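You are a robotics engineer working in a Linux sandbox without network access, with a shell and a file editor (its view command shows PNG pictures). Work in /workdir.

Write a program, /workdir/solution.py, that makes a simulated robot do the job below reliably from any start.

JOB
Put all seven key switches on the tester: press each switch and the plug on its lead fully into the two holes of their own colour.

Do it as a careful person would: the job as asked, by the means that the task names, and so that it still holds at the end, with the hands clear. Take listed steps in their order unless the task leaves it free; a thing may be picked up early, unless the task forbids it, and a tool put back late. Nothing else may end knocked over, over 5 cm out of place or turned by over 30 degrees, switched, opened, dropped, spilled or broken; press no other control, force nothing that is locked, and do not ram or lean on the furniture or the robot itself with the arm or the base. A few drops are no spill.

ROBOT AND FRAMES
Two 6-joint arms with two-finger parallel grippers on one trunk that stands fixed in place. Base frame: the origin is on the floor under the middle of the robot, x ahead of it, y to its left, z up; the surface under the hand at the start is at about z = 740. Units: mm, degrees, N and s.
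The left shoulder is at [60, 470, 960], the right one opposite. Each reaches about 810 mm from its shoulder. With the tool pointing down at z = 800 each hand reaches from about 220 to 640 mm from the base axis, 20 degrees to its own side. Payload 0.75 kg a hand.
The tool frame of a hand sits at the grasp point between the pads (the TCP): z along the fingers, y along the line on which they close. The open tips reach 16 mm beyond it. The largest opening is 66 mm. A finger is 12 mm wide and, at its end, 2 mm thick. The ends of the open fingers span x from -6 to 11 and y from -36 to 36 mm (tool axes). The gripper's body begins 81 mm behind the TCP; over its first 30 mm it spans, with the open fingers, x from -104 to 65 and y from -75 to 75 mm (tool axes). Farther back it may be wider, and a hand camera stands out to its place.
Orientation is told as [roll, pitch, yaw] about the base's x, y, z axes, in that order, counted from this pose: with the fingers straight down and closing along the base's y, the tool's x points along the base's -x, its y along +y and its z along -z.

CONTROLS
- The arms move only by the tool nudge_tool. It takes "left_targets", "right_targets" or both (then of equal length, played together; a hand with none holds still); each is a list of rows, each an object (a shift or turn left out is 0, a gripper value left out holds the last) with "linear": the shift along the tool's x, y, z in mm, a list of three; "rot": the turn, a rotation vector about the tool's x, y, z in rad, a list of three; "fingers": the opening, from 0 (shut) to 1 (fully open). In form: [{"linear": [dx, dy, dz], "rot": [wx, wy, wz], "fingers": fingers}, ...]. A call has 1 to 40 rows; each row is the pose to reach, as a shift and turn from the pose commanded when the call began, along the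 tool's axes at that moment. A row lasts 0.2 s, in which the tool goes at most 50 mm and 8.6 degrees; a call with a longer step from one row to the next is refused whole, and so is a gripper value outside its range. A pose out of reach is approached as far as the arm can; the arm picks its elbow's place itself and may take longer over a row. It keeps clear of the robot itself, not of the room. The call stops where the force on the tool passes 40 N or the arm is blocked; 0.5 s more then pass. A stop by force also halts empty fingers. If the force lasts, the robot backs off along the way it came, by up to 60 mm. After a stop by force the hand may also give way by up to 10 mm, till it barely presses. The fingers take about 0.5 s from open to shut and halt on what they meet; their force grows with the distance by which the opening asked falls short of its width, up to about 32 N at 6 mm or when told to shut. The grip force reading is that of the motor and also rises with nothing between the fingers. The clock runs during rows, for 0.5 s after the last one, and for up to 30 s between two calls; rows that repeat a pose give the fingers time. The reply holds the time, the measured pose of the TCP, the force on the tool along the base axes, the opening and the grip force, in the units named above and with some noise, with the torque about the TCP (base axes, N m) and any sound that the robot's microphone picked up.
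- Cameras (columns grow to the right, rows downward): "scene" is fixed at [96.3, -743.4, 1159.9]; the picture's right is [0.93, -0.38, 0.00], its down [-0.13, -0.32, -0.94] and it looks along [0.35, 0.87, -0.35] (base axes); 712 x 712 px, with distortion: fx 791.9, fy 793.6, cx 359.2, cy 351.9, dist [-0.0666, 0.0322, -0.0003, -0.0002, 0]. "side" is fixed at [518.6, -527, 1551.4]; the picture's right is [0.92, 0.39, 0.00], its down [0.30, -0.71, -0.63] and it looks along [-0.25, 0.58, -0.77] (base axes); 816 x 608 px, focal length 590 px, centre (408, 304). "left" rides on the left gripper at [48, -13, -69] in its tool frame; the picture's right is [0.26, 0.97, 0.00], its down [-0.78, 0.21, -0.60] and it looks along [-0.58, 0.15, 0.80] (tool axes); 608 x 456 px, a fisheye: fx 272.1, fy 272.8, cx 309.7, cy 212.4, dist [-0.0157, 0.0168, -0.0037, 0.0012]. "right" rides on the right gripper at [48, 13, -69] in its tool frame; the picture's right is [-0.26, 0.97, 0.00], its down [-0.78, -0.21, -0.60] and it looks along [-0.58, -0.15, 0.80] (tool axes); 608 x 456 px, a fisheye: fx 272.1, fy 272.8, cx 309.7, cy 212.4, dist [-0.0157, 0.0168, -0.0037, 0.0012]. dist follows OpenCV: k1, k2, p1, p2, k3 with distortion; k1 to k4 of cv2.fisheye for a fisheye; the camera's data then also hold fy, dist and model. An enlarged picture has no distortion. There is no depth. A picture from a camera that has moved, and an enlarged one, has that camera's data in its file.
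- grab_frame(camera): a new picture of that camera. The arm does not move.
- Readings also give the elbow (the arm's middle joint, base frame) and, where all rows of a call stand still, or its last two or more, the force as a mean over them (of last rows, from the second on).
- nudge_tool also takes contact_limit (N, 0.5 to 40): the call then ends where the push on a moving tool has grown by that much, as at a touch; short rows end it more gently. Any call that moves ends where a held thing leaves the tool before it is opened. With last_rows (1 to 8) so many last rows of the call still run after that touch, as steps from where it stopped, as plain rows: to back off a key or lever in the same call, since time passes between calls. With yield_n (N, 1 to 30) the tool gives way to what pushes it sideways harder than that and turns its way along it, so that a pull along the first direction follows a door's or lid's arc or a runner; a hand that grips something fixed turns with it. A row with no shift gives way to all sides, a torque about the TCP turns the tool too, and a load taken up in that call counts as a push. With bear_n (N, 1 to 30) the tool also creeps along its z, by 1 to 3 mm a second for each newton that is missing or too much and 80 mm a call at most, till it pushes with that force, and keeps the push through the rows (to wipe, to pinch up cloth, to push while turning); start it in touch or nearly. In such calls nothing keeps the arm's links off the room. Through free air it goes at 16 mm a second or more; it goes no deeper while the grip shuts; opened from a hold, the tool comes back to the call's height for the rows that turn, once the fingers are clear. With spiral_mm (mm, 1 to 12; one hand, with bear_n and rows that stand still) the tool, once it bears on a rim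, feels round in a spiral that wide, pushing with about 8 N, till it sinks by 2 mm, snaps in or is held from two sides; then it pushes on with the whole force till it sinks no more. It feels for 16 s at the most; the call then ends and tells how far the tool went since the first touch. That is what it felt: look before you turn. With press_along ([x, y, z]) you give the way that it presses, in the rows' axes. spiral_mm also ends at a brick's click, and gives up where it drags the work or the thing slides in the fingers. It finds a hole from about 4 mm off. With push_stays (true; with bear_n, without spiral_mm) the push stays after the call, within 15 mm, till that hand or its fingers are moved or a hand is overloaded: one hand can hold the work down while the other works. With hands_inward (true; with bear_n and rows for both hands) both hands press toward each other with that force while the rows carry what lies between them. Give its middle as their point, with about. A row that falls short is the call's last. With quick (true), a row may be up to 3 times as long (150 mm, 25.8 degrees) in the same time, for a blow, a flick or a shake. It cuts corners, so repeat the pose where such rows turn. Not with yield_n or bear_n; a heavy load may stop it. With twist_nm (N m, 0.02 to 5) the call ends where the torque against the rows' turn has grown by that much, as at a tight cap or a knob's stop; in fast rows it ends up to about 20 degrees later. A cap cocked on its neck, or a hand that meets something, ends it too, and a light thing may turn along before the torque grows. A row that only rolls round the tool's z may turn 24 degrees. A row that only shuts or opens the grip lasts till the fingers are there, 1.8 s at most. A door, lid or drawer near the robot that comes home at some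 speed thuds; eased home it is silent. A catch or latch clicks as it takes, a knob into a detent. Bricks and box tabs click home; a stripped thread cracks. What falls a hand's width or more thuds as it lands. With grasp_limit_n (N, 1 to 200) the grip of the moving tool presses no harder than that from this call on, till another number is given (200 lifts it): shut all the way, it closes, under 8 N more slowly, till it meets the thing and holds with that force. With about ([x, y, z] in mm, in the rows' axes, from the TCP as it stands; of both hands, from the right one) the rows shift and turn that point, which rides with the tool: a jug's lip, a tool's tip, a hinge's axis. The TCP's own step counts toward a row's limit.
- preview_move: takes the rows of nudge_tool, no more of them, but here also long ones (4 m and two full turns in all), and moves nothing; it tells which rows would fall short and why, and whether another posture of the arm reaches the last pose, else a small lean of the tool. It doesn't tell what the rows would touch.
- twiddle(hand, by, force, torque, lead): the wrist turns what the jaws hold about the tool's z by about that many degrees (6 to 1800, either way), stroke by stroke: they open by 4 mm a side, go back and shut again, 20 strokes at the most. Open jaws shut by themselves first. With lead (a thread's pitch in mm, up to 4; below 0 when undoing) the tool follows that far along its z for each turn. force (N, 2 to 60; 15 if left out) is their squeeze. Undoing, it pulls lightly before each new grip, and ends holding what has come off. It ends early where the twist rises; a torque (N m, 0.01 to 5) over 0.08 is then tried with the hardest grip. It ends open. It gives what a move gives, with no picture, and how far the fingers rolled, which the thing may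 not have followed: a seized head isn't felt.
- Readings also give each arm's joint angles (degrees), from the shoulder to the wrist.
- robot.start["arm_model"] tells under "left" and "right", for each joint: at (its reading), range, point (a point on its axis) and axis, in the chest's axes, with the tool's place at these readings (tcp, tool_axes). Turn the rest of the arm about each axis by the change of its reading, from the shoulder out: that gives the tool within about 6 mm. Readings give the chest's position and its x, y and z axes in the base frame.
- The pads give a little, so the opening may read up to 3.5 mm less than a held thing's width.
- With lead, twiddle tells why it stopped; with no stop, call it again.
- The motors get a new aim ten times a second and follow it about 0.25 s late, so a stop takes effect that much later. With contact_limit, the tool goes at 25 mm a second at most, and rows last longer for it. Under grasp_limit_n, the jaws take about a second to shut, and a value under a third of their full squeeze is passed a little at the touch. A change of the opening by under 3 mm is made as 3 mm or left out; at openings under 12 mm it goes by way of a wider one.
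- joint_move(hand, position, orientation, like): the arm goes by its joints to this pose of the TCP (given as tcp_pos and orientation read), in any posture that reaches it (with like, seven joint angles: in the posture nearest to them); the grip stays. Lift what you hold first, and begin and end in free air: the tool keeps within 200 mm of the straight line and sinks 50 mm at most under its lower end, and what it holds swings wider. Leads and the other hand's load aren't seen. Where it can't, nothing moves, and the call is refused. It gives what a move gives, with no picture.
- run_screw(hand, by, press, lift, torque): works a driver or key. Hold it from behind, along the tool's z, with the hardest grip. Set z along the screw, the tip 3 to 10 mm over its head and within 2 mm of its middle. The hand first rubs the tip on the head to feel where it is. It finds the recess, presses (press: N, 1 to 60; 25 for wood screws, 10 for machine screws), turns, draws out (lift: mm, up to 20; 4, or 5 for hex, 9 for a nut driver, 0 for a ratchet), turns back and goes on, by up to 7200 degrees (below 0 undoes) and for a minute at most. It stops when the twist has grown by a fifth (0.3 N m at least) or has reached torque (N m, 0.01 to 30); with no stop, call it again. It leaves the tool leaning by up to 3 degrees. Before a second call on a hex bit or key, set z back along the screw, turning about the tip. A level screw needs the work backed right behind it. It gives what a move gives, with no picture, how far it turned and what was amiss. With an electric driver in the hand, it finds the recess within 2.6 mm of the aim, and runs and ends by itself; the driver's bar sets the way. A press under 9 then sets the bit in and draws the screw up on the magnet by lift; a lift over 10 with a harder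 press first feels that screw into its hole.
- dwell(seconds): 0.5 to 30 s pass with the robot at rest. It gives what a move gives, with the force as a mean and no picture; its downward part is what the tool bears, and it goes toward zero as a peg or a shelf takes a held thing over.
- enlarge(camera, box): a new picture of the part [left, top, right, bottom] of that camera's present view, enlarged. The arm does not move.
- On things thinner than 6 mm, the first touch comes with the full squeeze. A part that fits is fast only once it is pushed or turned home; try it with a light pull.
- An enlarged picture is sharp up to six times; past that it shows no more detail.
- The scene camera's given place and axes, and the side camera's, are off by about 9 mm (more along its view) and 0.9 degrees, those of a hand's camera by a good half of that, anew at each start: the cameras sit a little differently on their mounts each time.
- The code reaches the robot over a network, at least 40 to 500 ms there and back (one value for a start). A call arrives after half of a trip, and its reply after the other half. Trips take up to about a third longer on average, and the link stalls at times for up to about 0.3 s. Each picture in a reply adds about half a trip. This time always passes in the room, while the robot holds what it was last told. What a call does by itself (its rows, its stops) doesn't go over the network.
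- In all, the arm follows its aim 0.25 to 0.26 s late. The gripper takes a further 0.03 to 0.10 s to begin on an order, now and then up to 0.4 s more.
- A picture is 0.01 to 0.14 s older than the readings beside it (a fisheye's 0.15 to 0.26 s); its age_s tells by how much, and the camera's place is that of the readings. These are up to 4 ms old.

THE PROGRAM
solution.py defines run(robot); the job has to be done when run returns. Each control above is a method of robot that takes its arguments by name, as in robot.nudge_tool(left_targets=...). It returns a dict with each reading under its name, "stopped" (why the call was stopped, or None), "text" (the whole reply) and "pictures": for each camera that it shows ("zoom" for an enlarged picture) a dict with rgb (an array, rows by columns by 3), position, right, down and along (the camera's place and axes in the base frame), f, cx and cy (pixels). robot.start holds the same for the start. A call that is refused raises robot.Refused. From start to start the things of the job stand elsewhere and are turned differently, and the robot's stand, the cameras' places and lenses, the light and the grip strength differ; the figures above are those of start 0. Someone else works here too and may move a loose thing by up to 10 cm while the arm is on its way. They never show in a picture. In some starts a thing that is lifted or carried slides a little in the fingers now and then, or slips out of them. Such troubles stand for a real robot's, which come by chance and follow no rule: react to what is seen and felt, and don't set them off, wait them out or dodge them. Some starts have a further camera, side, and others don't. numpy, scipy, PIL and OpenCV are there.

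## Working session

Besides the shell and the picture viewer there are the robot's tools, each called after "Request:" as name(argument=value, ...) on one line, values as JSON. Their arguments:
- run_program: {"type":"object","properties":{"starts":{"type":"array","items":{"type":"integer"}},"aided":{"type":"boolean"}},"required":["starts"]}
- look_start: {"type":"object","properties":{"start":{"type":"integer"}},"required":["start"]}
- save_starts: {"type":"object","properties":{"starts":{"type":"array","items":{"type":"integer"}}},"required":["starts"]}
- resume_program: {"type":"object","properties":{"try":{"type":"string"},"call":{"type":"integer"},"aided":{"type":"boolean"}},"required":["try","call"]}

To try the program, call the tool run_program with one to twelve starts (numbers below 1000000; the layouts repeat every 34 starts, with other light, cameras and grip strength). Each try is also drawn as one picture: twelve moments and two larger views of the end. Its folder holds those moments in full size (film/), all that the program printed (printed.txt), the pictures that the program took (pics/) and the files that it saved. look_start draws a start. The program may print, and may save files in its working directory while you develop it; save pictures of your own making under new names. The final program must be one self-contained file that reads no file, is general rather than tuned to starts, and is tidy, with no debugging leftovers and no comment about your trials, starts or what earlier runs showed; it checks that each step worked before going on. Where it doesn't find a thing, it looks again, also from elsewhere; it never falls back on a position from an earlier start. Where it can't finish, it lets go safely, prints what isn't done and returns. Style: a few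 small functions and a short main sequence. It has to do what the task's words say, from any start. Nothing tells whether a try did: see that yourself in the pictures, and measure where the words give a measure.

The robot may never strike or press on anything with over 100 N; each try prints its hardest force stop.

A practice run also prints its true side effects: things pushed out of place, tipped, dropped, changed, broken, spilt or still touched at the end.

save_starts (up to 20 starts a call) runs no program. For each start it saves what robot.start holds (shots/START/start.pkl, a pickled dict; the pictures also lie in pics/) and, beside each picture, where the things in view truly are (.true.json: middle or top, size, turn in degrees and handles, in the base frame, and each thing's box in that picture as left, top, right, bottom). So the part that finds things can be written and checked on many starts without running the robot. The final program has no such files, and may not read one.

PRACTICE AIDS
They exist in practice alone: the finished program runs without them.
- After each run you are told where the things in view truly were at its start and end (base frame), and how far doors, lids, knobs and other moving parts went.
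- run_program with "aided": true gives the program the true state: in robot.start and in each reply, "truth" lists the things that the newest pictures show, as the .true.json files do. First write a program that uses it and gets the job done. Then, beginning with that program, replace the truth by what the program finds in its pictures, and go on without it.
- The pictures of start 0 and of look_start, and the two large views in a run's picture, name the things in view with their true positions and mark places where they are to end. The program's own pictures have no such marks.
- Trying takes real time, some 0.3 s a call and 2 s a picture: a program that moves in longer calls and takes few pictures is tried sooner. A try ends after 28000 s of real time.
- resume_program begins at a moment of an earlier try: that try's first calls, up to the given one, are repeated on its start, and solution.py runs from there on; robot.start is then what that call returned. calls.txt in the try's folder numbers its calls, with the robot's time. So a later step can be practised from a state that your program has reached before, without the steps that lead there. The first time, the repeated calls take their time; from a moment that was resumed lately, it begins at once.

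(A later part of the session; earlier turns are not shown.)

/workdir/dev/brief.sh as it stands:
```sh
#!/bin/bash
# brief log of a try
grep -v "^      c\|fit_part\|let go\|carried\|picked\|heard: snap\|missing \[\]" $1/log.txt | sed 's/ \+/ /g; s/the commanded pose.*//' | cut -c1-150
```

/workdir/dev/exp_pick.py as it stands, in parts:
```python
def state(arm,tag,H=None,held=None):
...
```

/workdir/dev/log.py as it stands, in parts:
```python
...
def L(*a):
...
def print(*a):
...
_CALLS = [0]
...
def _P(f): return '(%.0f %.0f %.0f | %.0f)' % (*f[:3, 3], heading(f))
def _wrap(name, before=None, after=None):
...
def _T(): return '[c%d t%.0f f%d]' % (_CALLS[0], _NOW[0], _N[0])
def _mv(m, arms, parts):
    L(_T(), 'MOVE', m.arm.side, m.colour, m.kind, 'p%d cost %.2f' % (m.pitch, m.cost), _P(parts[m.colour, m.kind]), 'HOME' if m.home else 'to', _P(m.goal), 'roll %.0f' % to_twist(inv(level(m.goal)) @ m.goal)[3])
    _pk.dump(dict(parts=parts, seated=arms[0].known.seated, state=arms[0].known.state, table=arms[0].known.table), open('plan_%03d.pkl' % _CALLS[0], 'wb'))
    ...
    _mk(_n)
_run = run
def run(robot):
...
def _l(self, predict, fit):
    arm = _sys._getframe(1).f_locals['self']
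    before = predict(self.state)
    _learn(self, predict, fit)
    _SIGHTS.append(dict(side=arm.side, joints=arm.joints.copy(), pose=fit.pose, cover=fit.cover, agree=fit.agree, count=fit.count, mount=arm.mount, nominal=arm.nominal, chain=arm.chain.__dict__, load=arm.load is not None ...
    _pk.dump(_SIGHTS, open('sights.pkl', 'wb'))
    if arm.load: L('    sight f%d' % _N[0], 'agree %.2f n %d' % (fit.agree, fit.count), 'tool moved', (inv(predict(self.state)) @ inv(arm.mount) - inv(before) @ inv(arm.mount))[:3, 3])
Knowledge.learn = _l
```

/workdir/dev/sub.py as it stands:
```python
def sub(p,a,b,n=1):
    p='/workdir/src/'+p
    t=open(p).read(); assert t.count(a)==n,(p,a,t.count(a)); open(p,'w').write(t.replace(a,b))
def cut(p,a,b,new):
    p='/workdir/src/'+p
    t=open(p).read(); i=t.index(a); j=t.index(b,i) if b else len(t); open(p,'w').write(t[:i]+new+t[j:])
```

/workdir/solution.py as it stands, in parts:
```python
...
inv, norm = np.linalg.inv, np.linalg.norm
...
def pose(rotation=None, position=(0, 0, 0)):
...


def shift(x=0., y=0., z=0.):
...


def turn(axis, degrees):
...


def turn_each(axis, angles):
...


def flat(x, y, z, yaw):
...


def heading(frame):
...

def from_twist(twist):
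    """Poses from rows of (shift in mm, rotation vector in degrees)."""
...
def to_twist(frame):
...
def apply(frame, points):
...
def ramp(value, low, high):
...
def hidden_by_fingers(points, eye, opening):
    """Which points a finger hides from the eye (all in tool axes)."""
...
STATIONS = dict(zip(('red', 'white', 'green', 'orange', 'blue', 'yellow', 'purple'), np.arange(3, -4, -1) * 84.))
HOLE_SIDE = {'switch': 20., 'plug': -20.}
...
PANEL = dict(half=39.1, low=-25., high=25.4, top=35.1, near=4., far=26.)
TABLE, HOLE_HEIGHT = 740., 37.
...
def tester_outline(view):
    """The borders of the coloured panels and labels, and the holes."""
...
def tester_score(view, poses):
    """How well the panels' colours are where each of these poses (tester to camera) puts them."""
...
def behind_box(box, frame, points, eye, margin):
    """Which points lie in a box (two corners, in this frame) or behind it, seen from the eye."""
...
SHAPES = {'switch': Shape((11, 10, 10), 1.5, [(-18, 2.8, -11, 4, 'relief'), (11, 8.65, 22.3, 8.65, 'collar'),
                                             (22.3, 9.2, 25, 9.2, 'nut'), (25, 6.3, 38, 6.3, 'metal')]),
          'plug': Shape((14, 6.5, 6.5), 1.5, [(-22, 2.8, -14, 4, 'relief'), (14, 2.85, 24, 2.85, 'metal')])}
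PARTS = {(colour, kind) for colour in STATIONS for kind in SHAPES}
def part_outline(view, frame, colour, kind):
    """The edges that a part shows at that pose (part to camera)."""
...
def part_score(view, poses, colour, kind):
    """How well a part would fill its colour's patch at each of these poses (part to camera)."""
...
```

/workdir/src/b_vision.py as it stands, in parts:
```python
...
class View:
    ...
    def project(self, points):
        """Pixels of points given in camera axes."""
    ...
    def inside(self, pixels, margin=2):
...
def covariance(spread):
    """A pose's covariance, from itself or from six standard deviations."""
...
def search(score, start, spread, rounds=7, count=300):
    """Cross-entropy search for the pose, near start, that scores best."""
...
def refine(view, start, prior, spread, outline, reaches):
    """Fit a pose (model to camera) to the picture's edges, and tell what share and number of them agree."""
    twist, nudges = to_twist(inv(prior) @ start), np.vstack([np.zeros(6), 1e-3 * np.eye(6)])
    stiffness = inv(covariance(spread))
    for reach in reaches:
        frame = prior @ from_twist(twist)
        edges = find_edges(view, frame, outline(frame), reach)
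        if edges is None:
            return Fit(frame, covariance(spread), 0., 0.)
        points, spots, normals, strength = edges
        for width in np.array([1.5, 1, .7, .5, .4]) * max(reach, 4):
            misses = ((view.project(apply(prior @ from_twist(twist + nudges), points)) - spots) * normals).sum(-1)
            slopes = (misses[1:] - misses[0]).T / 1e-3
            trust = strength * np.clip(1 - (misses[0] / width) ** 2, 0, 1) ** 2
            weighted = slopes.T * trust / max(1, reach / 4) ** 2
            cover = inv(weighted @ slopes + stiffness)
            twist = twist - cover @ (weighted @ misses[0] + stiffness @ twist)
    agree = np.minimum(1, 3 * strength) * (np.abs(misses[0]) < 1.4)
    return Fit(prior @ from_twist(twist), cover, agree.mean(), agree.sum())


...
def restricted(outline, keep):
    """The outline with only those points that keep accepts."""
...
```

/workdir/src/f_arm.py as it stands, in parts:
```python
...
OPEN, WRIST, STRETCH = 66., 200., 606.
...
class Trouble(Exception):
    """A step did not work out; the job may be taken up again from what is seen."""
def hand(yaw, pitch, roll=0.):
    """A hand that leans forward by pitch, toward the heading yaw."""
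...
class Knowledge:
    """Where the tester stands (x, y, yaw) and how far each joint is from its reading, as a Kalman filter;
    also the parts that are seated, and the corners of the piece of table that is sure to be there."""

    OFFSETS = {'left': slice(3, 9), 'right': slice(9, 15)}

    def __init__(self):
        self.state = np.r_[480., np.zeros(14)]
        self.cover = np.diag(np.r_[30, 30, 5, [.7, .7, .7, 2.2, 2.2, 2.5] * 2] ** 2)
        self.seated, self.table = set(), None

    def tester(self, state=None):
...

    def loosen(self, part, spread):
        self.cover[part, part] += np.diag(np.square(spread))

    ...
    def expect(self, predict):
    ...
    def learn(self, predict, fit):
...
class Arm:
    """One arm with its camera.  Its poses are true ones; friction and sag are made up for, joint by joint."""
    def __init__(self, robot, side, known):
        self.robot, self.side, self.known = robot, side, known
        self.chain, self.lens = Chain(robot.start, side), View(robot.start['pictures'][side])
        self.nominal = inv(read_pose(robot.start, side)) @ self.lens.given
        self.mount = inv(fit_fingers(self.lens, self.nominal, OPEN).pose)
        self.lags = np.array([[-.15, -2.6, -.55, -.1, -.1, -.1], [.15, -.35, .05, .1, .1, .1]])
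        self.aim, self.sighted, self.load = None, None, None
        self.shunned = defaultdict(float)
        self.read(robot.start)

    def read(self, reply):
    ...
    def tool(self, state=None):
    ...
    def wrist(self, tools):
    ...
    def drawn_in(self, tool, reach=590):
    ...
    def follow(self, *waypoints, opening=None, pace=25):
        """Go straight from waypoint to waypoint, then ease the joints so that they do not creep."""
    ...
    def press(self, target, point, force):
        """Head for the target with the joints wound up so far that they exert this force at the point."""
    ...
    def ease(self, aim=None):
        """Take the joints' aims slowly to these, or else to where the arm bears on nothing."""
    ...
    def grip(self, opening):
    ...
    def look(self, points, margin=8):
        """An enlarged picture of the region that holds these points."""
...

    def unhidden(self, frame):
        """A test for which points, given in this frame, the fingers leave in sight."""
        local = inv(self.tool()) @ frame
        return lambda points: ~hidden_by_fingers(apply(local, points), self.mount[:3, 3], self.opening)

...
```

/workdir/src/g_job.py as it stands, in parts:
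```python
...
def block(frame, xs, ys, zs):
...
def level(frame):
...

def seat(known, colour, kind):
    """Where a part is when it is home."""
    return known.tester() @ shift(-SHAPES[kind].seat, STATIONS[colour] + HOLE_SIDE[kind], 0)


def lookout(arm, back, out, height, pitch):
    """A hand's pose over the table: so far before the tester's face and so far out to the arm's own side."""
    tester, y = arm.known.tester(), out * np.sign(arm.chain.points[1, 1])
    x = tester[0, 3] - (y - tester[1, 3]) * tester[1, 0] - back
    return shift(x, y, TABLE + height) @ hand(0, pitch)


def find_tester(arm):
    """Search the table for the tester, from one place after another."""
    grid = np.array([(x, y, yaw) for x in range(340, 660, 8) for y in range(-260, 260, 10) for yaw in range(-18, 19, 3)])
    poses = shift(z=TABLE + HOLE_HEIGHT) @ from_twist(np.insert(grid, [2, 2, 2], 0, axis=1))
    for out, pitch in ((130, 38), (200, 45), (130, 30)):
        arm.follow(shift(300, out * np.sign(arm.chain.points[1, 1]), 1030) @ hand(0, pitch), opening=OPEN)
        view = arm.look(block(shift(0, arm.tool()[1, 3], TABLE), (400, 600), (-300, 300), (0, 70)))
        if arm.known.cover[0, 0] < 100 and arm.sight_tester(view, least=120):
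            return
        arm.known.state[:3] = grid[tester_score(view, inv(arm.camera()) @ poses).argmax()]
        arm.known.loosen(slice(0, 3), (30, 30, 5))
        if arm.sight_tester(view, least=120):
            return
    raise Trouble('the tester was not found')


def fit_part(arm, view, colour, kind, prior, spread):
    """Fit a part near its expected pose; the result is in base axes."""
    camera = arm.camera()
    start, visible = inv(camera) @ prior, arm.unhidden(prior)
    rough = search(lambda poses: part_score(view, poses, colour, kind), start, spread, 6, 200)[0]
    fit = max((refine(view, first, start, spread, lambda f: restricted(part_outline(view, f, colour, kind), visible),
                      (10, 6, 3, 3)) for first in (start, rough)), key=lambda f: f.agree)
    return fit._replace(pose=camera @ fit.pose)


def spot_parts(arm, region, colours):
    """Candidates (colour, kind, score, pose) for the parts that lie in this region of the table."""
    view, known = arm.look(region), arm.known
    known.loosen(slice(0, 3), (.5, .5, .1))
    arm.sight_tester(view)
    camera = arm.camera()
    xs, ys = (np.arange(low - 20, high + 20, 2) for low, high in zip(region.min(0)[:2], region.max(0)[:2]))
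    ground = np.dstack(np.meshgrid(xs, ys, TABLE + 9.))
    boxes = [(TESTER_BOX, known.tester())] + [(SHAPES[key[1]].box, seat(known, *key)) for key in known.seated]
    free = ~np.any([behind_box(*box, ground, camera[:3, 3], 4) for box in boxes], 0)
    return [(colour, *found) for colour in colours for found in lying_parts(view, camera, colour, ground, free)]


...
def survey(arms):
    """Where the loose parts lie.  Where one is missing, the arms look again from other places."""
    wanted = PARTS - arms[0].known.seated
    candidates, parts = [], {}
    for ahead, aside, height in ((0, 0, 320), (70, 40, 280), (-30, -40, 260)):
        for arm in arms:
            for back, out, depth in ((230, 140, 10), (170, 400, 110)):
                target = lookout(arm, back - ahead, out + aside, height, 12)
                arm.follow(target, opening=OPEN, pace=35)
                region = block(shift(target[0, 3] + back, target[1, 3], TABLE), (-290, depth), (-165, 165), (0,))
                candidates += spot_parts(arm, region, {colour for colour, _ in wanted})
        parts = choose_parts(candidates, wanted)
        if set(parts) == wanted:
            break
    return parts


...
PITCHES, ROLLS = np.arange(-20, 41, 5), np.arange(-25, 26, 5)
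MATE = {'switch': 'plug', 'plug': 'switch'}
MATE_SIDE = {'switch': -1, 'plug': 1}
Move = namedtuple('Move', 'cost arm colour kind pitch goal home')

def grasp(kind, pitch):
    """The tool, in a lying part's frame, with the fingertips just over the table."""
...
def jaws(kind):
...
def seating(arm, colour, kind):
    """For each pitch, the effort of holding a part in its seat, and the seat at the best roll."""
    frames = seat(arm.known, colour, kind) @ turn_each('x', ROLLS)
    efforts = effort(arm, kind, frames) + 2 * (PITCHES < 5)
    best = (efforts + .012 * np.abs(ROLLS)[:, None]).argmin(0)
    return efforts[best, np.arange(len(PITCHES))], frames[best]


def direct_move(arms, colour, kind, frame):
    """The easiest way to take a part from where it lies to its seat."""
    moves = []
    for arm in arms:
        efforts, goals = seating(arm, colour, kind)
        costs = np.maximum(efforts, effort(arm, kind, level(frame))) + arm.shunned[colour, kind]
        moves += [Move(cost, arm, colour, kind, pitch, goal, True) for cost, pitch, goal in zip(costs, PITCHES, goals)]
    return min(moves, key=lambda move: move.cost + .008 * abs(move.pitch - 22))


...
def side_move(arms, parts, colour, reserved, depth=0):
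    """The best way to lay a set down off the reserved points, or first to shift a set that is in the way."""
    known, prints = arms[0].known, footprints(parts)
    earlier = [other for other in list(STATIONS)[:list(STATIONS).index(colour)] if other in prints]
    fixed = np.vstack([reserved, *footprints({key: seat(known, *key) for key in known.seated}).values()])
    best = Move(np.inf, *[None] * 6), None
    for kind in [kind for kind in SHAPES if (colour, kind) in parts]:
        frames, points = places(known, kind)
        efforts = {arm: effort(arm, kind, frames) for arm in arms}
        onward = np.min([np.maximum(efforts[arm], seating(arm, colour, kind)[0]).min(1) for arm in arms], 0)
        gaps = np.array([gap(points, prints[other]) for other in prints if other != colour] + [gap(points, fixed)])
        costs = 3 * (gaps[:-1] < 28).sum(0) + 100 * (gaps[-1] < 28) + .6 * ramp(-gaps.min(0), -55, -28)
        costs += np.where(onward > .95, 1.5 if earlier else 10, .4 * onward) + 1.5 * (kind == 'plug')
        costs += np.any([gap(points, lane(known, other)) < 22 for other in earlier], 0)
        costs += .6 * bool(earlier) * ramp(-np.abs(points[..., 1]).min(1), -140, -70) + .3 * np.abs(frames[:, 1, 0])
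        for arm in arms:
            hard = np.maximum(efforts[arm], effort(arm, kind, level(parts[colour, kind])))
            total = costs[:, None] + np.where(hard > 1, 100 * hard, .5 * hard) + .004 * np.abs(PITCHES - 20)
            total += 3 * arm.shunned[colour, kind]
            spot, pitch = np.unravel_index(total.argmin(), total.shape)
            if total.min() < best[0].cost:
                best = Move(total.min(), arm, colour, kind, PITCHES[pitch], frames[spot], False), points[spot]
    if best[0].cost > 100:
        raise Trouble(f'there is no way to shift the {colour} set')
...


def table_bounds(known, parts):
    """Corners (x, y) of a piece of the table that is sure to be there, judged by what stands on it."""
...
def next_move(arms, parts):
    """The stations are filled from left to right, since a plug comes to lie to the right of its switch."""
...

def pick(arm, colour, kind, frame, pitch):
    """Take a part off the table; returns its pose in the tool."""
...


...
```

```bash
cd /workdir && python3 - <<'EOF'
exec(open('/workdir/dev/sub.py').read())
F='f_arm.py'; G='g_job.py'
sub(F,'''        self.seated, self.table = set(), None
''','''        self.seated, self.table = {}, None
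''')
sub(F,'''    also the parts that are seated, and the corners of the piece of table that is sure to be there."""''',
'''    also the seated parts, each with the move that seated it, and the piece of table that is sure to be there."""''')
sub(F,'''    def loosen(self, part, spread):''','''    def seat(self, colour, kind):
        """Where a part is when it is home."""
        return self.tester() @ shift(-SHAPES[kind].seat, STATIONS[colour] + HOLE_SIDE[kind], 0)

    def loosen(self, part, spread):''')
sub(F,"self.aim, self.sighted, self.load = None, None, None","self.aim, self.sighted, self.kind, self.held = None, None, None, None")
cut(F,'    def unhidden(',None,'''    def in_sight(self, points, others=()):
        """Which points neither a finger nor one of these parts, given as (kind, pose), hides from the camera."""
        hidden = [behind_box(SHAPES[kind].box, frame, points, self.camera()[:3, 3], 1) for kind, frame in others]
        return ~np.any([hidden_by_fingers(apply(inv(self.tool()), points), self.mount[:3, 3], self.opening), *hidden], 0)

    def sight_tester(self, view, least=8):
        """Correct what is known of arm and tester from the panels in this picture, if they fit; returns the fit."""
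        known = self.known
        known.loosen(slice(0, 3), (.5, .5, .1))
        if self.sighted is not None:
            drift = .02 + .004 * min(norm(self.joints - self.sighted), 40)
            known.loosen(Knowledge.OFFSETS[self.side], drift * np.array([.5, .5, .5, 1, 1, 1]))
        self.sighted = self.joints

        def predict(state):
            return inv(self.camera(state)) @ known.tester(state)

        prior, cover = known.expect(predict)
        cover = 4 * cover + covariance((.5, .5, .5, .05, .05, .05))
        parts = [(key[1], known.seat(*key)) for key in known.seated]
        parts += [] if self.held is None else [(self.kind, self.tool() @ self.held)]
        outline = restricted(tester_outline(view), lambda points: view.inside(view.project(apply(prior, points)), -40))
        outline = restricted(outline, lambda points: self.in_sight(apply(known.tester(), points), parts))
        outline = restricted(outline, lambda points: (points[:, 0] == 0) | (inv(prior)[2, 3] > PANEL['top'] + 35))
        fit = refine(view, prior, prior, cover, lambda _: outline, (12, 6, 3, 3))
        if fit.agree < .55:
            rough = search(lambda poses: tester_score(view, poses), prior, cover / 2, 10)[0]
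            fit = max(fit, refine(view, rough, prior, cover, lambda _: outline, (8, 5, 3, 3)), key=lambda f: f.agree)
        if fit.agree > .45 and fit.agree * fit.count > least:
            known.learn(predict, fit)
        return fit
''')
sub('b_vision.py','agree.mean(), agree.sum())','agree.mean(), len(agree))')
sub('b_vision.py','and tell what share and number of them agree','and tell what share of how many points agrees')
cut(G,'def seat(known','def lookout','')
t=open('/workdir/src/g_job.py').read()
import re
t=re.sub(r'\bseat\((known|arm\.known), ',r'\1.seat(',t)
open('/workdir/src/g_job.py','w').write(t)
cut(G,'def find_tester','def spot_parts','''def find_tester(arm):
    """Search the table for the tester, from one place after another."""
    grid = np.array([(x, y, yaw) for x in range(340, 660, 8) for y in range(-260, 260, 10) for yaw in range(-18, 19, 3)])
    poses = shift(z=TABLE + HOLE_HEIGHT) @ from_twist(np.insert(grid, [2, 2, 2], 0, axis=1))

    def sighted():
        fit = arm.sight_tester(view, 120)
        return fit.agree > .45 and fit.agree * fit.count > 120

    for out, pitch in ((130, 38), (200, 45), (130, 30)):
        arm.follow(shift(300, out * np.sign(arm.chain.points[1, 1]), 1030) @ hand(0, pitch), opening=OPEN)
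        view = arm.look(block(shift(0, arm.tool()[1, 3], TABLE), (400, 600), (-300, 300), (0, 70)))
        if arm.known.cover[0, 0] < 100 and sighted():
            return
        arm.known.state[:3] = grid[tester_score(view, inv(arm.camera()) @ poses).argmax()]
        arm.known.loosen(slice(0, 3), (30, 30, 5))
        if sighted():
            return
    raise Trouble('the tester was not found')


def fit_part(arm, view, colour, kind, prior, spread):
    """Fit a part near its expected pose; the result is in base axes."""
    camera = arm.camera()
    start = inv(camera) @ prior

    def outline(frame):
        return restricted(part_outline(view, frame, colour, kind), lambda points: arm.in_sight(apply(camera @ frame, points)))

    rough = search(lambda poses: part_score(view, poses, colour, kind), start, spread, 6, 200)[0]
    fit = max((refine(view, first, start, spread, outline, (10, 6, 3, 3)) for first in (start, rough)),
              key=lambda f: f.agree)
    return fit._replace(pose=camera @ fit.pose)


''')
sub(G,'''    known.loosen(slice(0, 3), (.5, .5, .1))
    arm.sight_tester(view)
''','''    saved = known.state.copy(), known.cover.copy()
    arm.sight_tester(view, 25)
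''')
sub(G,'''    return [(colour, *found) for colour in colours''','''    if known.table is not None:
        known.state, known.cover = saved
    return [(colour, *found) for colour in colours''')
sub(G,"wanted = PARTS - arms[0].known.seated","wanted = PARTS - set(arms[0].known.seated)")
sub(G,"'cost arm colour kind pitch goal home')","'cost arm colour kind pitch roll place')")
sub(G,'''    """For each pitch, the effort of holding a part in its seat, and the seat at the best roll."""''','''    """For each pitch, the effort of holding a part in its seat, and the best roll."""''')
sub(G,"np.arange(len(PITCHES))], frames[best]","np.arange(len(PITCHES))], ROLLS[best]")
sub(G,"efforts, goals = seating","efforts, rolls = seating")
sub(G,"pitch, goal, True) for cost, pitch, goal in zip(costs, PITCHES, goals)]","pitch, roll, None) for cost, pitch, roll in zip(costs, PITCHES, rolls)]")
sub(G,"PITCHES[pitch], frames[spot], False)","PITCHES[pitch], 0, frames[spot])")
cut(G,'def pick(',None,'''def pick(move, frame):
    """Take a part off the table."""
    arm, colour, kind = move.arm, move.colour, move.kind
    hold, shape, spread = grasp(kind, move.pitch), SHAPES[kind], (6, 6, 3, 12, 8, 8)
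    route = [shift(z=130) @ level(frame) @ hold]
    for height in (60, 24):
        arm.follow(*route, shift(z=height) @ level(frame) @ hold, opening=jaws(kind))
        view = arm.look(block(frame, (-26, shape.tip + 8), (-20, 20), (-12, 14)))
        fit = fit_part(arm, view, colour, kind, frame, spread)
        if fit.agree < .5:
            raise Trouble(f'the {colour} {kind} is not where it was')
        frame, route, spread = fit.pose, [], (3, 3, 2, 8, 5, 4)
    take(move, level(frame))


def take(move, frame):
    """Come down on a part whose pose is known, and grip it."""
    arm, hold = move.arm, grasp(move.kind, move.pitch)
    arm.follow(shift(z=5) @ frame @ hold)
    for _ in range(4):
        arm.follow(frame @ hold)
        if norm((arm.tool() - frame @ hold)[:3, 3]) < 1.5:
            break
    held = shift(*(inv(arm.tool()) @ frame)[:3, 3] * [1, 0, 1]) @ pose(inv(hold)[:3, :3])
    arm.grip(0)
    if not -4 < arm.opening - 2 * SHAPES[move.kind].half[1] < 1:
        let_go(arm)
        raise Trouble(f'the {move.colour} {move.kind} was not gripped')
    arm.kind, arm.held = move.kind, held


def aloft(arm, frame):
    """The tool's pose for a part carried high: nose up where that helps the arm to reach."""
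    tools = frame @ turn_each('y', (0, -10, -20, -30)) @ inv(arm.held)
    return arm.drawn_in(tools[np.argmin(np.maximum(norm(arm.wrist(tools), axis=1), 560))], 580)


def carry(arm, end, roll):
    """Lift the held part till its mate hangs free, and come down so that the mate lies down beside it."""
    def over(frame, steps, roll):
        base = flat(*frame[:2, 3], TABLE, heading(frame))
        return [aloft(arm, base @ shift(x, y * MATE_SIDE[arm.kind], z) @ turn('x', roll)) for x, y, z in steps]

    lift, aside = over(arm.tool() @ arm.held, [(0, 15, 110), (25, 30, 190), (10, 30, 290)], 0), 28 + .9 * roll
    arm.follow(shift(z=35) @ arm.tool(), *lift, pace=20)
    arm.follow(*over(end, [(20, aside, 290), (52, aside, 270), (52, aside, 255)], roll), pace=20)
    arm.follow(*over(end, [(52, aside, 205), (0, .4 * aside, 145), (-10, 0, 75), (0, 0, end[2, 3] - TABLE + 6)], roll), pace=12)


def let_go(arm):
    """Unload the arm, open the fingers a little and rise."""
    arm.ease()
    arm.grip(min(arm.opening + 12, OPEN))
    arm.held = None
    arm.follow(shift(-4, 0, 30) @ arm.tool(), shift(-10, 0, 90) @ arm.tool(), pace=15)


def lay_down(arm, frame):
    for _ in range(2):
        arm.follow(frame @ inv(arm.held), pace=5)
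    let_go(arm)


def hole(move):
    """The mouth of the move's hole."""
    return move.arm.known.seat(move.colour, move.kind) @ shift(SHAPES[move.kind].seat)


def entering(move, depth, side=0., height=0.):
    """The part's pose with its tip so deep in the hole, and so far off its axis."""
    return hole(move) @ shift(depth - SHAPES[move.kind].tip, side, height) @ turn('x', move.roll)


def tip(move):
    """The held part's tip: its depth in the hole, and how far it is off the axis."""
    return (inv(hole(move)) @ move.arm.tool() @ move.arm.held @ shift(SHAPES[move.kind].tip))[:3, 3]


def in_hole(move, depth):
    return tip(move)[0] > depth and norm(tip(move)[1:]) < 1.8


def sight_station(move):
    """Look at the station with the open hand, from a little above where it works."""
    arm = move.arm
    target = shift(-15, 0, 85) @ entering(move, 10) @ grasp(move.kind, move.pitch)
    arm.follow(*[shift(z=60) @ target] * int(norm((target - arm.tool())[:3, 3]) > 80), target, opening=OPEN, pace=35)
    view = arm.look(block(hole(move), (-45, 25), (-100, 100), (-30, 36)))
    if arm.sight_tester(view).agree < .45:
        raise Trouble('the tester is not where it was')
    return view


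def sight_held(move, spread):
    """Look at the held part and the tester together."""
    arm, frame = move.arm, move.arm.tool() @ move.arm.held
    view = arm.look(np.vstack([block(hole(move), (0,), (-70, 70), (-30, 40)), block(frame, (-22, 12), (-14, 14), (-14, 14))]))
    fit = fit_part(arm, view, move.colour, move.kind, frame, spread)
    if fit.agree < .5:
        raise Trouble(f'the {move.colour} {move.kind} is not seen in the fingers')
    arm.held = inv(arm.tool()) @ fit.pose
    fit = arm.sight_tester(view)
    if fit.agree < .25 and fit.count > 50:
        raise Trouble('the tester is not where it was')


def press_home(move):
    """Press the held part along its hole, harder and harder; tells whether it went home."""
    arm, length = move.arm, SHAPES[move.kind].tip - SHAPES[move.kind].seat
    for force in (6, 11, 16, 20, 24, 28):
        if not in_hole(move, 1.8) or tip(move)[0] > length + 5 or norm(arm.force) > 33:
            break
        arm.press(entering(move, min(tip(move)[0] + 3, length)) @ inv(arm.held), (arm.tool() @ arm.held)[:3, 3],
                  force * hole(move)[:3, 0])
        if arm.snapped:
            return True
    return in_hole(move, length - 1.5) and norm(arm.force) > 18


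def insert(move):
    """Feel the held part into its hole and press it home."""
    arm, bias = move.arm, np.zeros(2)

    def go(depth, side, height, pace=25):
        arm.follow(entering(move, depth, side, height) @ inv(arm.held), pace=pace)

    for attempt in range(16):
        for depth, height, spread in ((-13, 3, (3, .7, 3, 1.5, 8, 2)), (-5, 0, (1.5, .5, 1.5, .7, 4, .7))):
            go(depth, bias[0], bias[1] + height)
            if attempt % 4 == 0:
                sight_held(move, spread)
        go(1.5, *bias, 1.5)
        bias = np.clip(bias - .35 * tip(move)[1:], -3, 3)
        for depth, least in ((4, -1.5), (7, .8)):
            if in_hole(move, least):
                go(depth, *bias, 1)
        if press_home(move):
            return
        go(-8, 0, 0 if in_hole(move, 1) else 4, 3)
    raise Trouble(f'the {move.colour} {move.kind} did not go in')


def shortfall(move, view):
    """How far a seated part stands out of its seat in this picture; None where it is not there."""
    home = move.arm.known.seat(move.colour, move.kind) @ turn('x', move.roll)
    fit = fit_part(move.arm, view, move.colour, move.kind, home, (2.5, .2, .2, 8, .7, .7))
    return -(inv(home) @ fit.pose)[0, 3] if fit.agree > .35 else None


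def check(move):
    """Look at a seated part; press it in again if it stands out, and forget it if it is gone."""
    short = shortfall(move, sight_station(move))
    if short is None:
        del move.arm.known.seated[move.colour, move.kind]
        raise Trouble(f'the {move.colour} {move.kind} is not in its hole')


def perform(move, frame):
    """Take a part from where it lies and press it home, or lay it down elsewhere."""
    arm, key = move.arm, (move.colour, move.kind)
    arm.shunned[key] += .2 * ramp(-np.abs(PITCHES - move.pitch), -25, 0)
    if move.place is None:
        sight_station(move)
    pick(move, frame)
    end = entering(move, -13) if move.place is None else move.place
    if (move.colour, MATE[move.kind]) in arm.known.seated:
        arm.follow(shift(-5, 0, 30) @ arm.tool(), shift(-12, 0, 6) @ end @ inv(arm.held), pace=12)
    else:
        carry(arm, end, move.roll)
    if move.place is None:
        insert(move)
        arm.known.seated[key] = move
        let_go(arm)
        check(move)
    else:
        lay_down(arm, end)
    del arm.shunned[key]


def withdraw(arm):
    rest = lookout(arm, 170, 400, 320, 12)
    if norm((rest - arm.tool())[:3, 3]) > 40:
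        arm.follow(shift(z=max(0, 930 - arm.tool()[2, 3])) @ arm.tool(), rest, opening=OPEN, pace=35)


def clear_hand(arm):
    """Set down whatever the hand still holds, away from the tester, and withdraw."""
    if arm.held is not None and arm.opening > 6:
        tester, shape = arm.known.tester(), SHAPES[arm.kind]
        away = shift(*tester[:3, 0] * min(0, -25 - (inv(tester) @ arm.tool() @ arm.held)[0, 3] - shape.tip))
        arm.ease()
        arm.follow(away @ arm.tool(), pace=5)
        frame = arm.tool() @ arm.held
        lay_down(arm, flat(*frame[:2, 3], TABLE + shape.half[2] + 1, heading(frame)))
    arm.held = None
    withdraw(arm)


# ---------------------------------------------------------------- the job

def step(arms, afresh):
    """Clear the hands, look at the table and make one move; tells whether there was one to make."""
    known = arms[0].known
    for arm in arms:
        clear_hand(arm)
    for arm in arms if afresh else ():
        find_tester(arm)
        withdraw(arm)
    parts = survey(arms)
    if parts:
        known.table = table_bounds(known, parts) if known.table is None else known.table
        move = next_move(arms, parts)
        perform(move, parts[move.colour, move.kind])
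    return bool(parts)


def run(robot):
    known, afresh = Knowledge(), True
    arms = [Arm(robot, side, known) for side in ('left', 'right')]
    for _ in range(45):
        try:
            if not step(arms, afresh):
                break
            afresh = False
        except (Trouble, robot.Refused) as trouble:
            print(trouble)
            afresh = True
    print('not done:', sorted(PARTS - set(known.seated)))
''')
t=open('/workdir/dev/log.py').read()
i=t.index('def _mv('); j=t.index('_run = run')
t=t[:i]+'''def _goal(m): return m.arm.known.seat(m.colour, m.kind) if m.place is None else m.place
def _mv(m, arms, parts):
    L(_T(), 'MOVE', m.arm.side, m.colour, m.kind, 'p%d cost %.2f' % (m.pitch, m.cost), _P(parts[m.colour, m.kind]), 'HOME' if m.place is None else 'to', _P(_goal(m)), 'roll %.0f' % m.roll)
    _pk.dump(dict(parts=parts, seated=set(arms[0].known.seated), state=arms[0].known.state, table=arms[0].known.table), open('plan_%03d.pkl' % _CALLS[0], 'wb'))
_wrap('next_move', after=_mv)
_wrap('survey', after=lambda r, arms, *a: L(_T(), 'survey', len(r), 'missing', sorted(PARTS - set(r) - set(arms[0].known.seated)), 'tester', arms[0].known.state[:3]))
_wrap('fit_part', after=lambda r, arm, view, colour, kind, prior, spread: L('    fit_part f%d' % view.n, 'agree %.2f' % r.agree, to_twist(inv(prior) @ r.pose)))
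_wrap('take', after=lambda r, m, frame: L(_T(), '  picked; opening', m.arm.opening, 'off', (grasp(m.kind, m.pitch) @ m.arm.held)[:3, 3], 'force', m.arm.force))
_wrap('carry', after=lambda r, arm, *a: L(_T(), '  carried; opening', arm.opening))
_wrap('insert', after=lambda r, m: L(_T(), '  inserted; snapped', m.arm.snapped))
_wrap('shortfall', after=lambda r, m, *a: L(_T(), '  shortfall', m.colour, m.kind, r if r is None else '%.2f' % r))
_wrap('let_go', after=lambda r, arm: L(_T(), '  let go'))
for _n in ('follow', 'press'):
    def _mk(n):
        f = getattr(Arm, n)
        def g(self, *a, **k):
            fr = _sys._getframe(1); name = fr.f_code.co_name
            try: return f(self, *a, **k)
            finally:
                if name in ('go', 'press_home'):
                    L('      c%d' % _CALLS[0], n, 'tip', tip(fr.f_locals['move']), 'F', self.force, 'op', self.opening)
        setattr(Arm, n, g)
    _mk(_n)
'''+t[j:]
t=t.replace("load=arm.load is not None","load=arm.held is not None").replace("if arm.load: L(","if _sys._getframe(2).f_code.co_name in ('sight_held', 'sight_station'): L(")
open('/workdir/dev/log.py','w').write(t)
EOF
sed -i 's/fit_part\\|let go/fit_part\\|  sight \\|snapped True\\|let go/' dev/brief.sh
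python3 dev/build.py dev/hooks.py dev/log.py && python3 -m pyflakes solution.py 2>&1 | head
```

```text
python3.13: No module named pyflakes
```

Request:
run_program(starts=[5,6,8,9])

```text
start 5: the program ran to its end; ended at 2471 s after 1108 calls; force stops 0; side effects: none; picture: runs/027_start5/film.png
truly, at the start (base frame, mm): red switch lead middle [236.0, -21.0, 744.0]; red key switch middle [301.0, 9.0, 750.0], turned -88.0 degrees; red test plug middle [305.0, -43.0, 746.0], turned -88.0 degrees; white switch lead middle [295.0, 341.0, 744.0]; white key switch middle [355.0, 371.0, 750.0], turned -79.0 degrees; white test plug middle [367.0, 321.0, 746.0], turned -79.0 degrees; green switch lead middle [277.0, -133.0, 744.0]; green key switch middle [334.0, -89.0, 750.0], turned -75.0 degrees; green test plug middle [349.0, -139.0, 746.0], turned -75.0 degrees; orange switch lead middle [217.0, 284.0, 744.0]; orange key switch middle [284.0, 309.0, 750.0], turned -92.0 degrees; orange test plug middle [284.0, 257.0, 746.0], turned -92.0 degrees; blue switch lead middle [301.0, -361.0, 744.0]; blue key switch middle [338.0, -300.0, 750.0], turned -53.0 degrees; blue test plug middle [370.0, -341.0, 746.0], turned -53.0 degrees; yellow switch lead middle [307.0, 37.0, 744.0]
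truly, at the end (base frame, mm): red switch lead middle [351.0, 320.0, 768.0]; red key switch middle [416.0, 340.0, 777.0], turned -91.0 degrees; red test plug middle [417.0, 300.0, 777.0], turned -90.0 degrees; white switch lead middle [351.0, 244.0, 765.0]; white key switch middle [415.0, 256.0, 777.0], turned -91.0 degrees; white test plug middle [416.0, 216.0, 777.0], turned -91.0 degrees; green switch lead middle [349.0, 152.0, 766.0]; green key switch middle [413.0, 172.0, 777.0], turned -91.0 degrees; green test plug middle [415.0, 132.0, 777.0], turned -90.0 degrees; orange switch lead middle [348.0, 68.0, 766.0]; orange key switch middle [413.0, 88.0, 777.0], turned -91.0 degrees; orange test plug middle [414.0, 48.0, 777.0], turned -90.0 degrees; blue switch lead middle [347.0, -14.0, 767.0]; blue key switch middle [412.0, 4.0, 777.0], turned -91.0 degrees; blue test plug middle [413.0, -36.0, 777.0], turned -91.0 degrees; yellow switch lead middle [329.0, -99.0, 752.0]
the yellow switch is not where it was
the yellow switch is not where it was
the yellow switch is not where it was
the yellow switch is not where it was
the yellow switch is not where it was
the yellow switch is not where it was
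the yellow switch is not where it was
the yellow plug is not where it was
the yellow switch is not where it was
the yellow plug is not where it was
the yellow plug is not where it was
the yellow switch is not where it was
the yellow switch is not where it was
the yellow plug is not where it was
the yellow switch is not where it was
the yellow plug is not where it was
the yellow plug is not where it was
the yellow plug is not where it was
the yellow switch is not where it was
the yellow plug is not where it was
the yellow switch is not where it was
the yellow plug is not where it was
the yellow switch is not where it was
the yellow plug is not where it was
the yellow switch is not where it was
the yellow plug was not gripped
the yellow plug was not gripped
the yellow plug was not gripped
not done: [('purple', 'plug'), ('purple', 'switch'), ('yellow', 'plug')]

start 6: the program ran to its end; ended at 1290 s after 668 calls; force stops 0; side effects: none; picture: runs/027_start6/film.png
truly, at the start (base frame, mm): red switch lead middle [261.0, -79.0, 744.0]; red key switch middle [333.0, -76.0, 750.0], turned -110.0 degrees; red test plug middle [317.0, -126.0, 746.0], turned -110.0 degrees; white switch lead middle [259.0, 312.0, 744.0]; white key switch middle [316.0, 356.0, 750.0], turned -75.0 degrees; white test plug middle [332.0, 307.0, 746.0], turned -75.0 degrees; green switch lead middle [235.0, -184.0, 744.0]; green key switch middle [307.0, -185.0, 750.0], turned -113.0 degrees; green test plug middle [288.0, -234.0, 746.0], turned -113.0 degrees; orange switch lead middle [321.0, 247.0, 744.0]; orange key switch middle [392.0, 255.0, 750.0], turned -105.0 degrees; orange test plug middle [379.0, 205.0, 746.0], turned -105.0 degrees; blue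 switch lead middle [323.0, -350.0, 744.0]; blue key switch middle [368.0, -295.0, 750.0], turned -61.0 degrees; blue test plug middle [394.0, -340.0, 746.0], turned -61.0 degrees; yellow switch lead middle [257.0, 41.0, 744.0]
truly, at the end (base frame, mm): red switch lead middle [388.0, 268.0, 767.0]; red key switch middle [453.0, 286.0, 777.0], turned -92.0 degrees; red test plug middle [454.0, 246.0, 777.0], turned -91.0 degrees; white switch lead middle [386.0, 183.0, 765.0]; white key switch middle [451.0, 202.0, 777.0], turned -92.0 degrees; white test plug middle [451.0, 162.0, 777.0], turned -91.0 degrees; green switch lead middle [383.0, 101.0, 766.0]; green key switch middle [448.0, 118.0, 777.0], turned -92.0 degrees; green test plug middle [449.0, 78.0, 777.0], turned -92.0 degrees; orange switch lead middle [381.0, 15.0, 765.0]; orange key switch middle [446.0, 35.0, 777.0], turned -92.0 degrees; orange test plug middle [447.0, -6.0, 777.0], turned -91.0 degrees; blue switch lead middle [379.0, -67.0, 766.0]; blue key switch middle [444.0, -49.0, 777.0], turned -92.0 degrees; blue test plug middle [444.0, -90.0, 777.0], turned -91.0 degrees; yellow switch lead middle [376.0, -153.0, 766.0]
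not done: []

start 8: the program ran to its end; ended at 1169 s after 597 calls; force stops 0; side effects: none; picture: runs/027_start8/film.png
truly, at the start (base frame, mm): red switch lead middle [368.0, -58.0, 744.0]; red key switch middle [442.0, -54.0, 750.0], turned -118.0 degrees; red test plug middle [420.0, -101.0, 746.0], turned -118.0 degrees; white switch lead middle [259.0, 325.0, 744.0]; white key switch middle [319.0, 363.0, 750.0], turned -81.0 degrees; white test plug middle [330.0, 312.0, 746.0], turned -80.0 degrees; green switch lead middle [319.0, -209.0, 744.0]; green key switch middle [384.0, -179.0, 750.0], turned -88.0 degrees; green test plug middle [388.0, -231.0, 746.0], turned -88.0 degrees; orange switch lead middle [390.0, 235.0, 744.0]; orange key switch middle [460.0, 247.0, 750.0], turned -102.0 degrees; orange test plug middle [451.0, 196.0, 746.0], turned -102.0 degrees; blue switch lead middle [458.0, -383.0, 744.0]; blue key switch middle [528.0, -371.0, 750.0], turned -103.0 degrees; blue test plug middle [518.0, -423.0, 746.0], turned -103.0 degrees; yellow switch lead middle [294.0, -14.0, 744.0]
truly, at the end (base frame, mm): red switch lead middle [436.0, 228.0, 766.0]; red key switch middle [499.0, 260.0, 777.0], turned -89.0 degrees; red test plug middle [500.0, 220.0, 777.0], turned -88.0 degrees; white switch lead middle [435.0, 153.0, 767.0]; white key switch middle [500.0, 176.0, 777.0], turned -89.0 degrees; white test plug middle [502.0, 136.0, 777.0], turned -89.0 degrees; green switch lead middle [436.0, 71.0, 766.0]; green key switch middle [501.0, 92.0, 777.0], turned -89.0 degrees; green test plug middle [504.0, 52.0, 777.0], turned -89.0 degrees; orange switch lead middle [438.0, -15.0, 765.0];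 orange key switch middle [503.0, 8.0, 777.0], turned -89.0 degrees; orange test plug middle [504.0, -32.0, 777.0], turned -88.0 degrees; blue switch lead middle [439.0, -96.0, 765.0]; blue key switch middle [503.0, -76.0, 777.0], turned -89.0 degrees; blue test plug middle [506.0, -116.0, 777.0], turned -89.0 degrees; yellow switch lead middle [441.0, -182.0, 764.0]
not done: []

start 9: the program ran to its end; ended at 1138 s after 616 calls; force stops 0; side effects: none; picture: runs/027_start9/film.png
truly, at the start (base frame, mm): red switch lead middle [313.0, -118.0, 744.0]; red key switch middle [360.0, -65.0, 750.0], turned -64.0 degrees; red test plug middle [385.0, -111.0, 746.0], turned -64.0 degrees; white switch lead middle [351.0, 387.0, 744.0]; white key switch middle [406.0, 433.0, 750.0], turned -72.0 degrees; white test plug middle [423.0, 384.0, 746.0], turned -72.0 degrees; green switch lead middle [409.0, -103.0, 748.0]; green key switch middle [451.0, -45.0, 750.0], turned -83.0 degrees; green test plug middle [459.0, -97.0, 746.0], turned -83.0 degrees; orange switch lead middle [390.0, 286.0, 744.0]; orange key switch middle [461.0, 278.0, 750.0], turned -119.0 degrees; orange test plug middle [438.0, 231.0, 746.0], turned -119.0 degrees; blue switch lead middle [316.0, -296.0, 744.0]; blue key switch middle [386.0, -284.0, 750.0], turned -102.0 degrees; blue test plug middle [376.0, -335.0, 746.0], turned -102.0 degrees; yellow switch lead middle [314.0, 32.0, 744.0]
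truly, at the end (base frame, mm): red switch lead middle [442.0, 227.0, 766.0]; red key switch middle [506.0, 251.0, 777.0], turned -87.0 degrees; red test plug middle [510.0, 211.0, 777.0], turned -86.0 degrees; white switch lead middle [447.0, 141.0, 766.0]; white key switch middle [511.0, 167.0, 777.0], turned -87.0 degrees; white test plug middle [515.0, 127.0, 777.0], turned -86.0 degrees; green switch lead middle [466.0, 38.0, 767.0]; green key switch middle [515.0, 83.0, 777.0], turned -87.0 degrees; green test plug middle [520.0, 43.0, 777.0], turned -86.0 degrees; orange switch lead middle [458.0, -27.0, 765.0]; orange key switch middle [521.0, -1.0, 777.0], turned -87.0 degrees; orange test plug middle [525.0, -40.0, 777.0], turned -86.0 degrees; blue switch lead middle [462.0, -109.0, 766.0]; blue key switch middle [526.0, -84.0, 777.0], turned -87.0 degrees; blue test plug middle [530.0, -124.0, 777.0], turned -86.0 degrees; yellow switch lead middle [467.0, -192.0, 766.0]
not done: []
```

```bash
cd /workdir; ls; ls runs | tail -20; wc -l src/*.py dev/*.py; df -h . | tail -1
```

```text
dev
pics
runs
shots
solution.py
src
start0
tmp
021_start1
021_start2
021_start3
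022_start0
023_start1
023_start2
023_start3
023_start4
024_start4
025_start4
026_start1
026_start2
026_start4
026_start5
026_start6
026_start7
027_start5
027_start6
027_start8
027_start9
    80 src/a_geometry.py
   152 src/b_vision.py
    56 src/c_fingers.py
    65 src/d_tester.py
   128 src/e_parts.py
   262 src/f_arm.py
   485 src/g_job.py
    25 dev/an1.py
    34 dev/an2.py
    11 dev/an3.py
    21 dev/an4.py
     5 dev/build.py
    14 dev/common.py
    62 dev/exp1.py
    37 dev/exp2.py
    25 dev/exp3.py
    20 dev/exp4.py
    17 dev/exp5.py
    24 dev/exp6.py
    46 dev/exp_head.py
    33 dev/exp_pick.py
    38 dev/hooks.py
    53 dev/kin.py
    76 dev/log.py
    42 dev/meas1.py
    26 dev/meas2.py
    13 dev/mont.py
    23 dev/plot.py
    41 dev/probe_base.py
     6 dev/sub.py
    17 dev/t_dim.py
    10 dev/t_err.py
    25 dev/t_err2.py
    20 dev/t_fing.py
    14 dev/t_keep.py
    22 dev/t_knuckle.py
    16 dev/t_land.py
    14 dev/t_map.py
    28 dev/t_parts.py
    29 dev/t_plan.py
     5 dev/t_plan2.py
    32 dev/t_strip.py
    16 dev/t_surv.py
    34 dev/t_test.py
  2202 total
/dev/vda        252G  3.4G   78G   5% /
```

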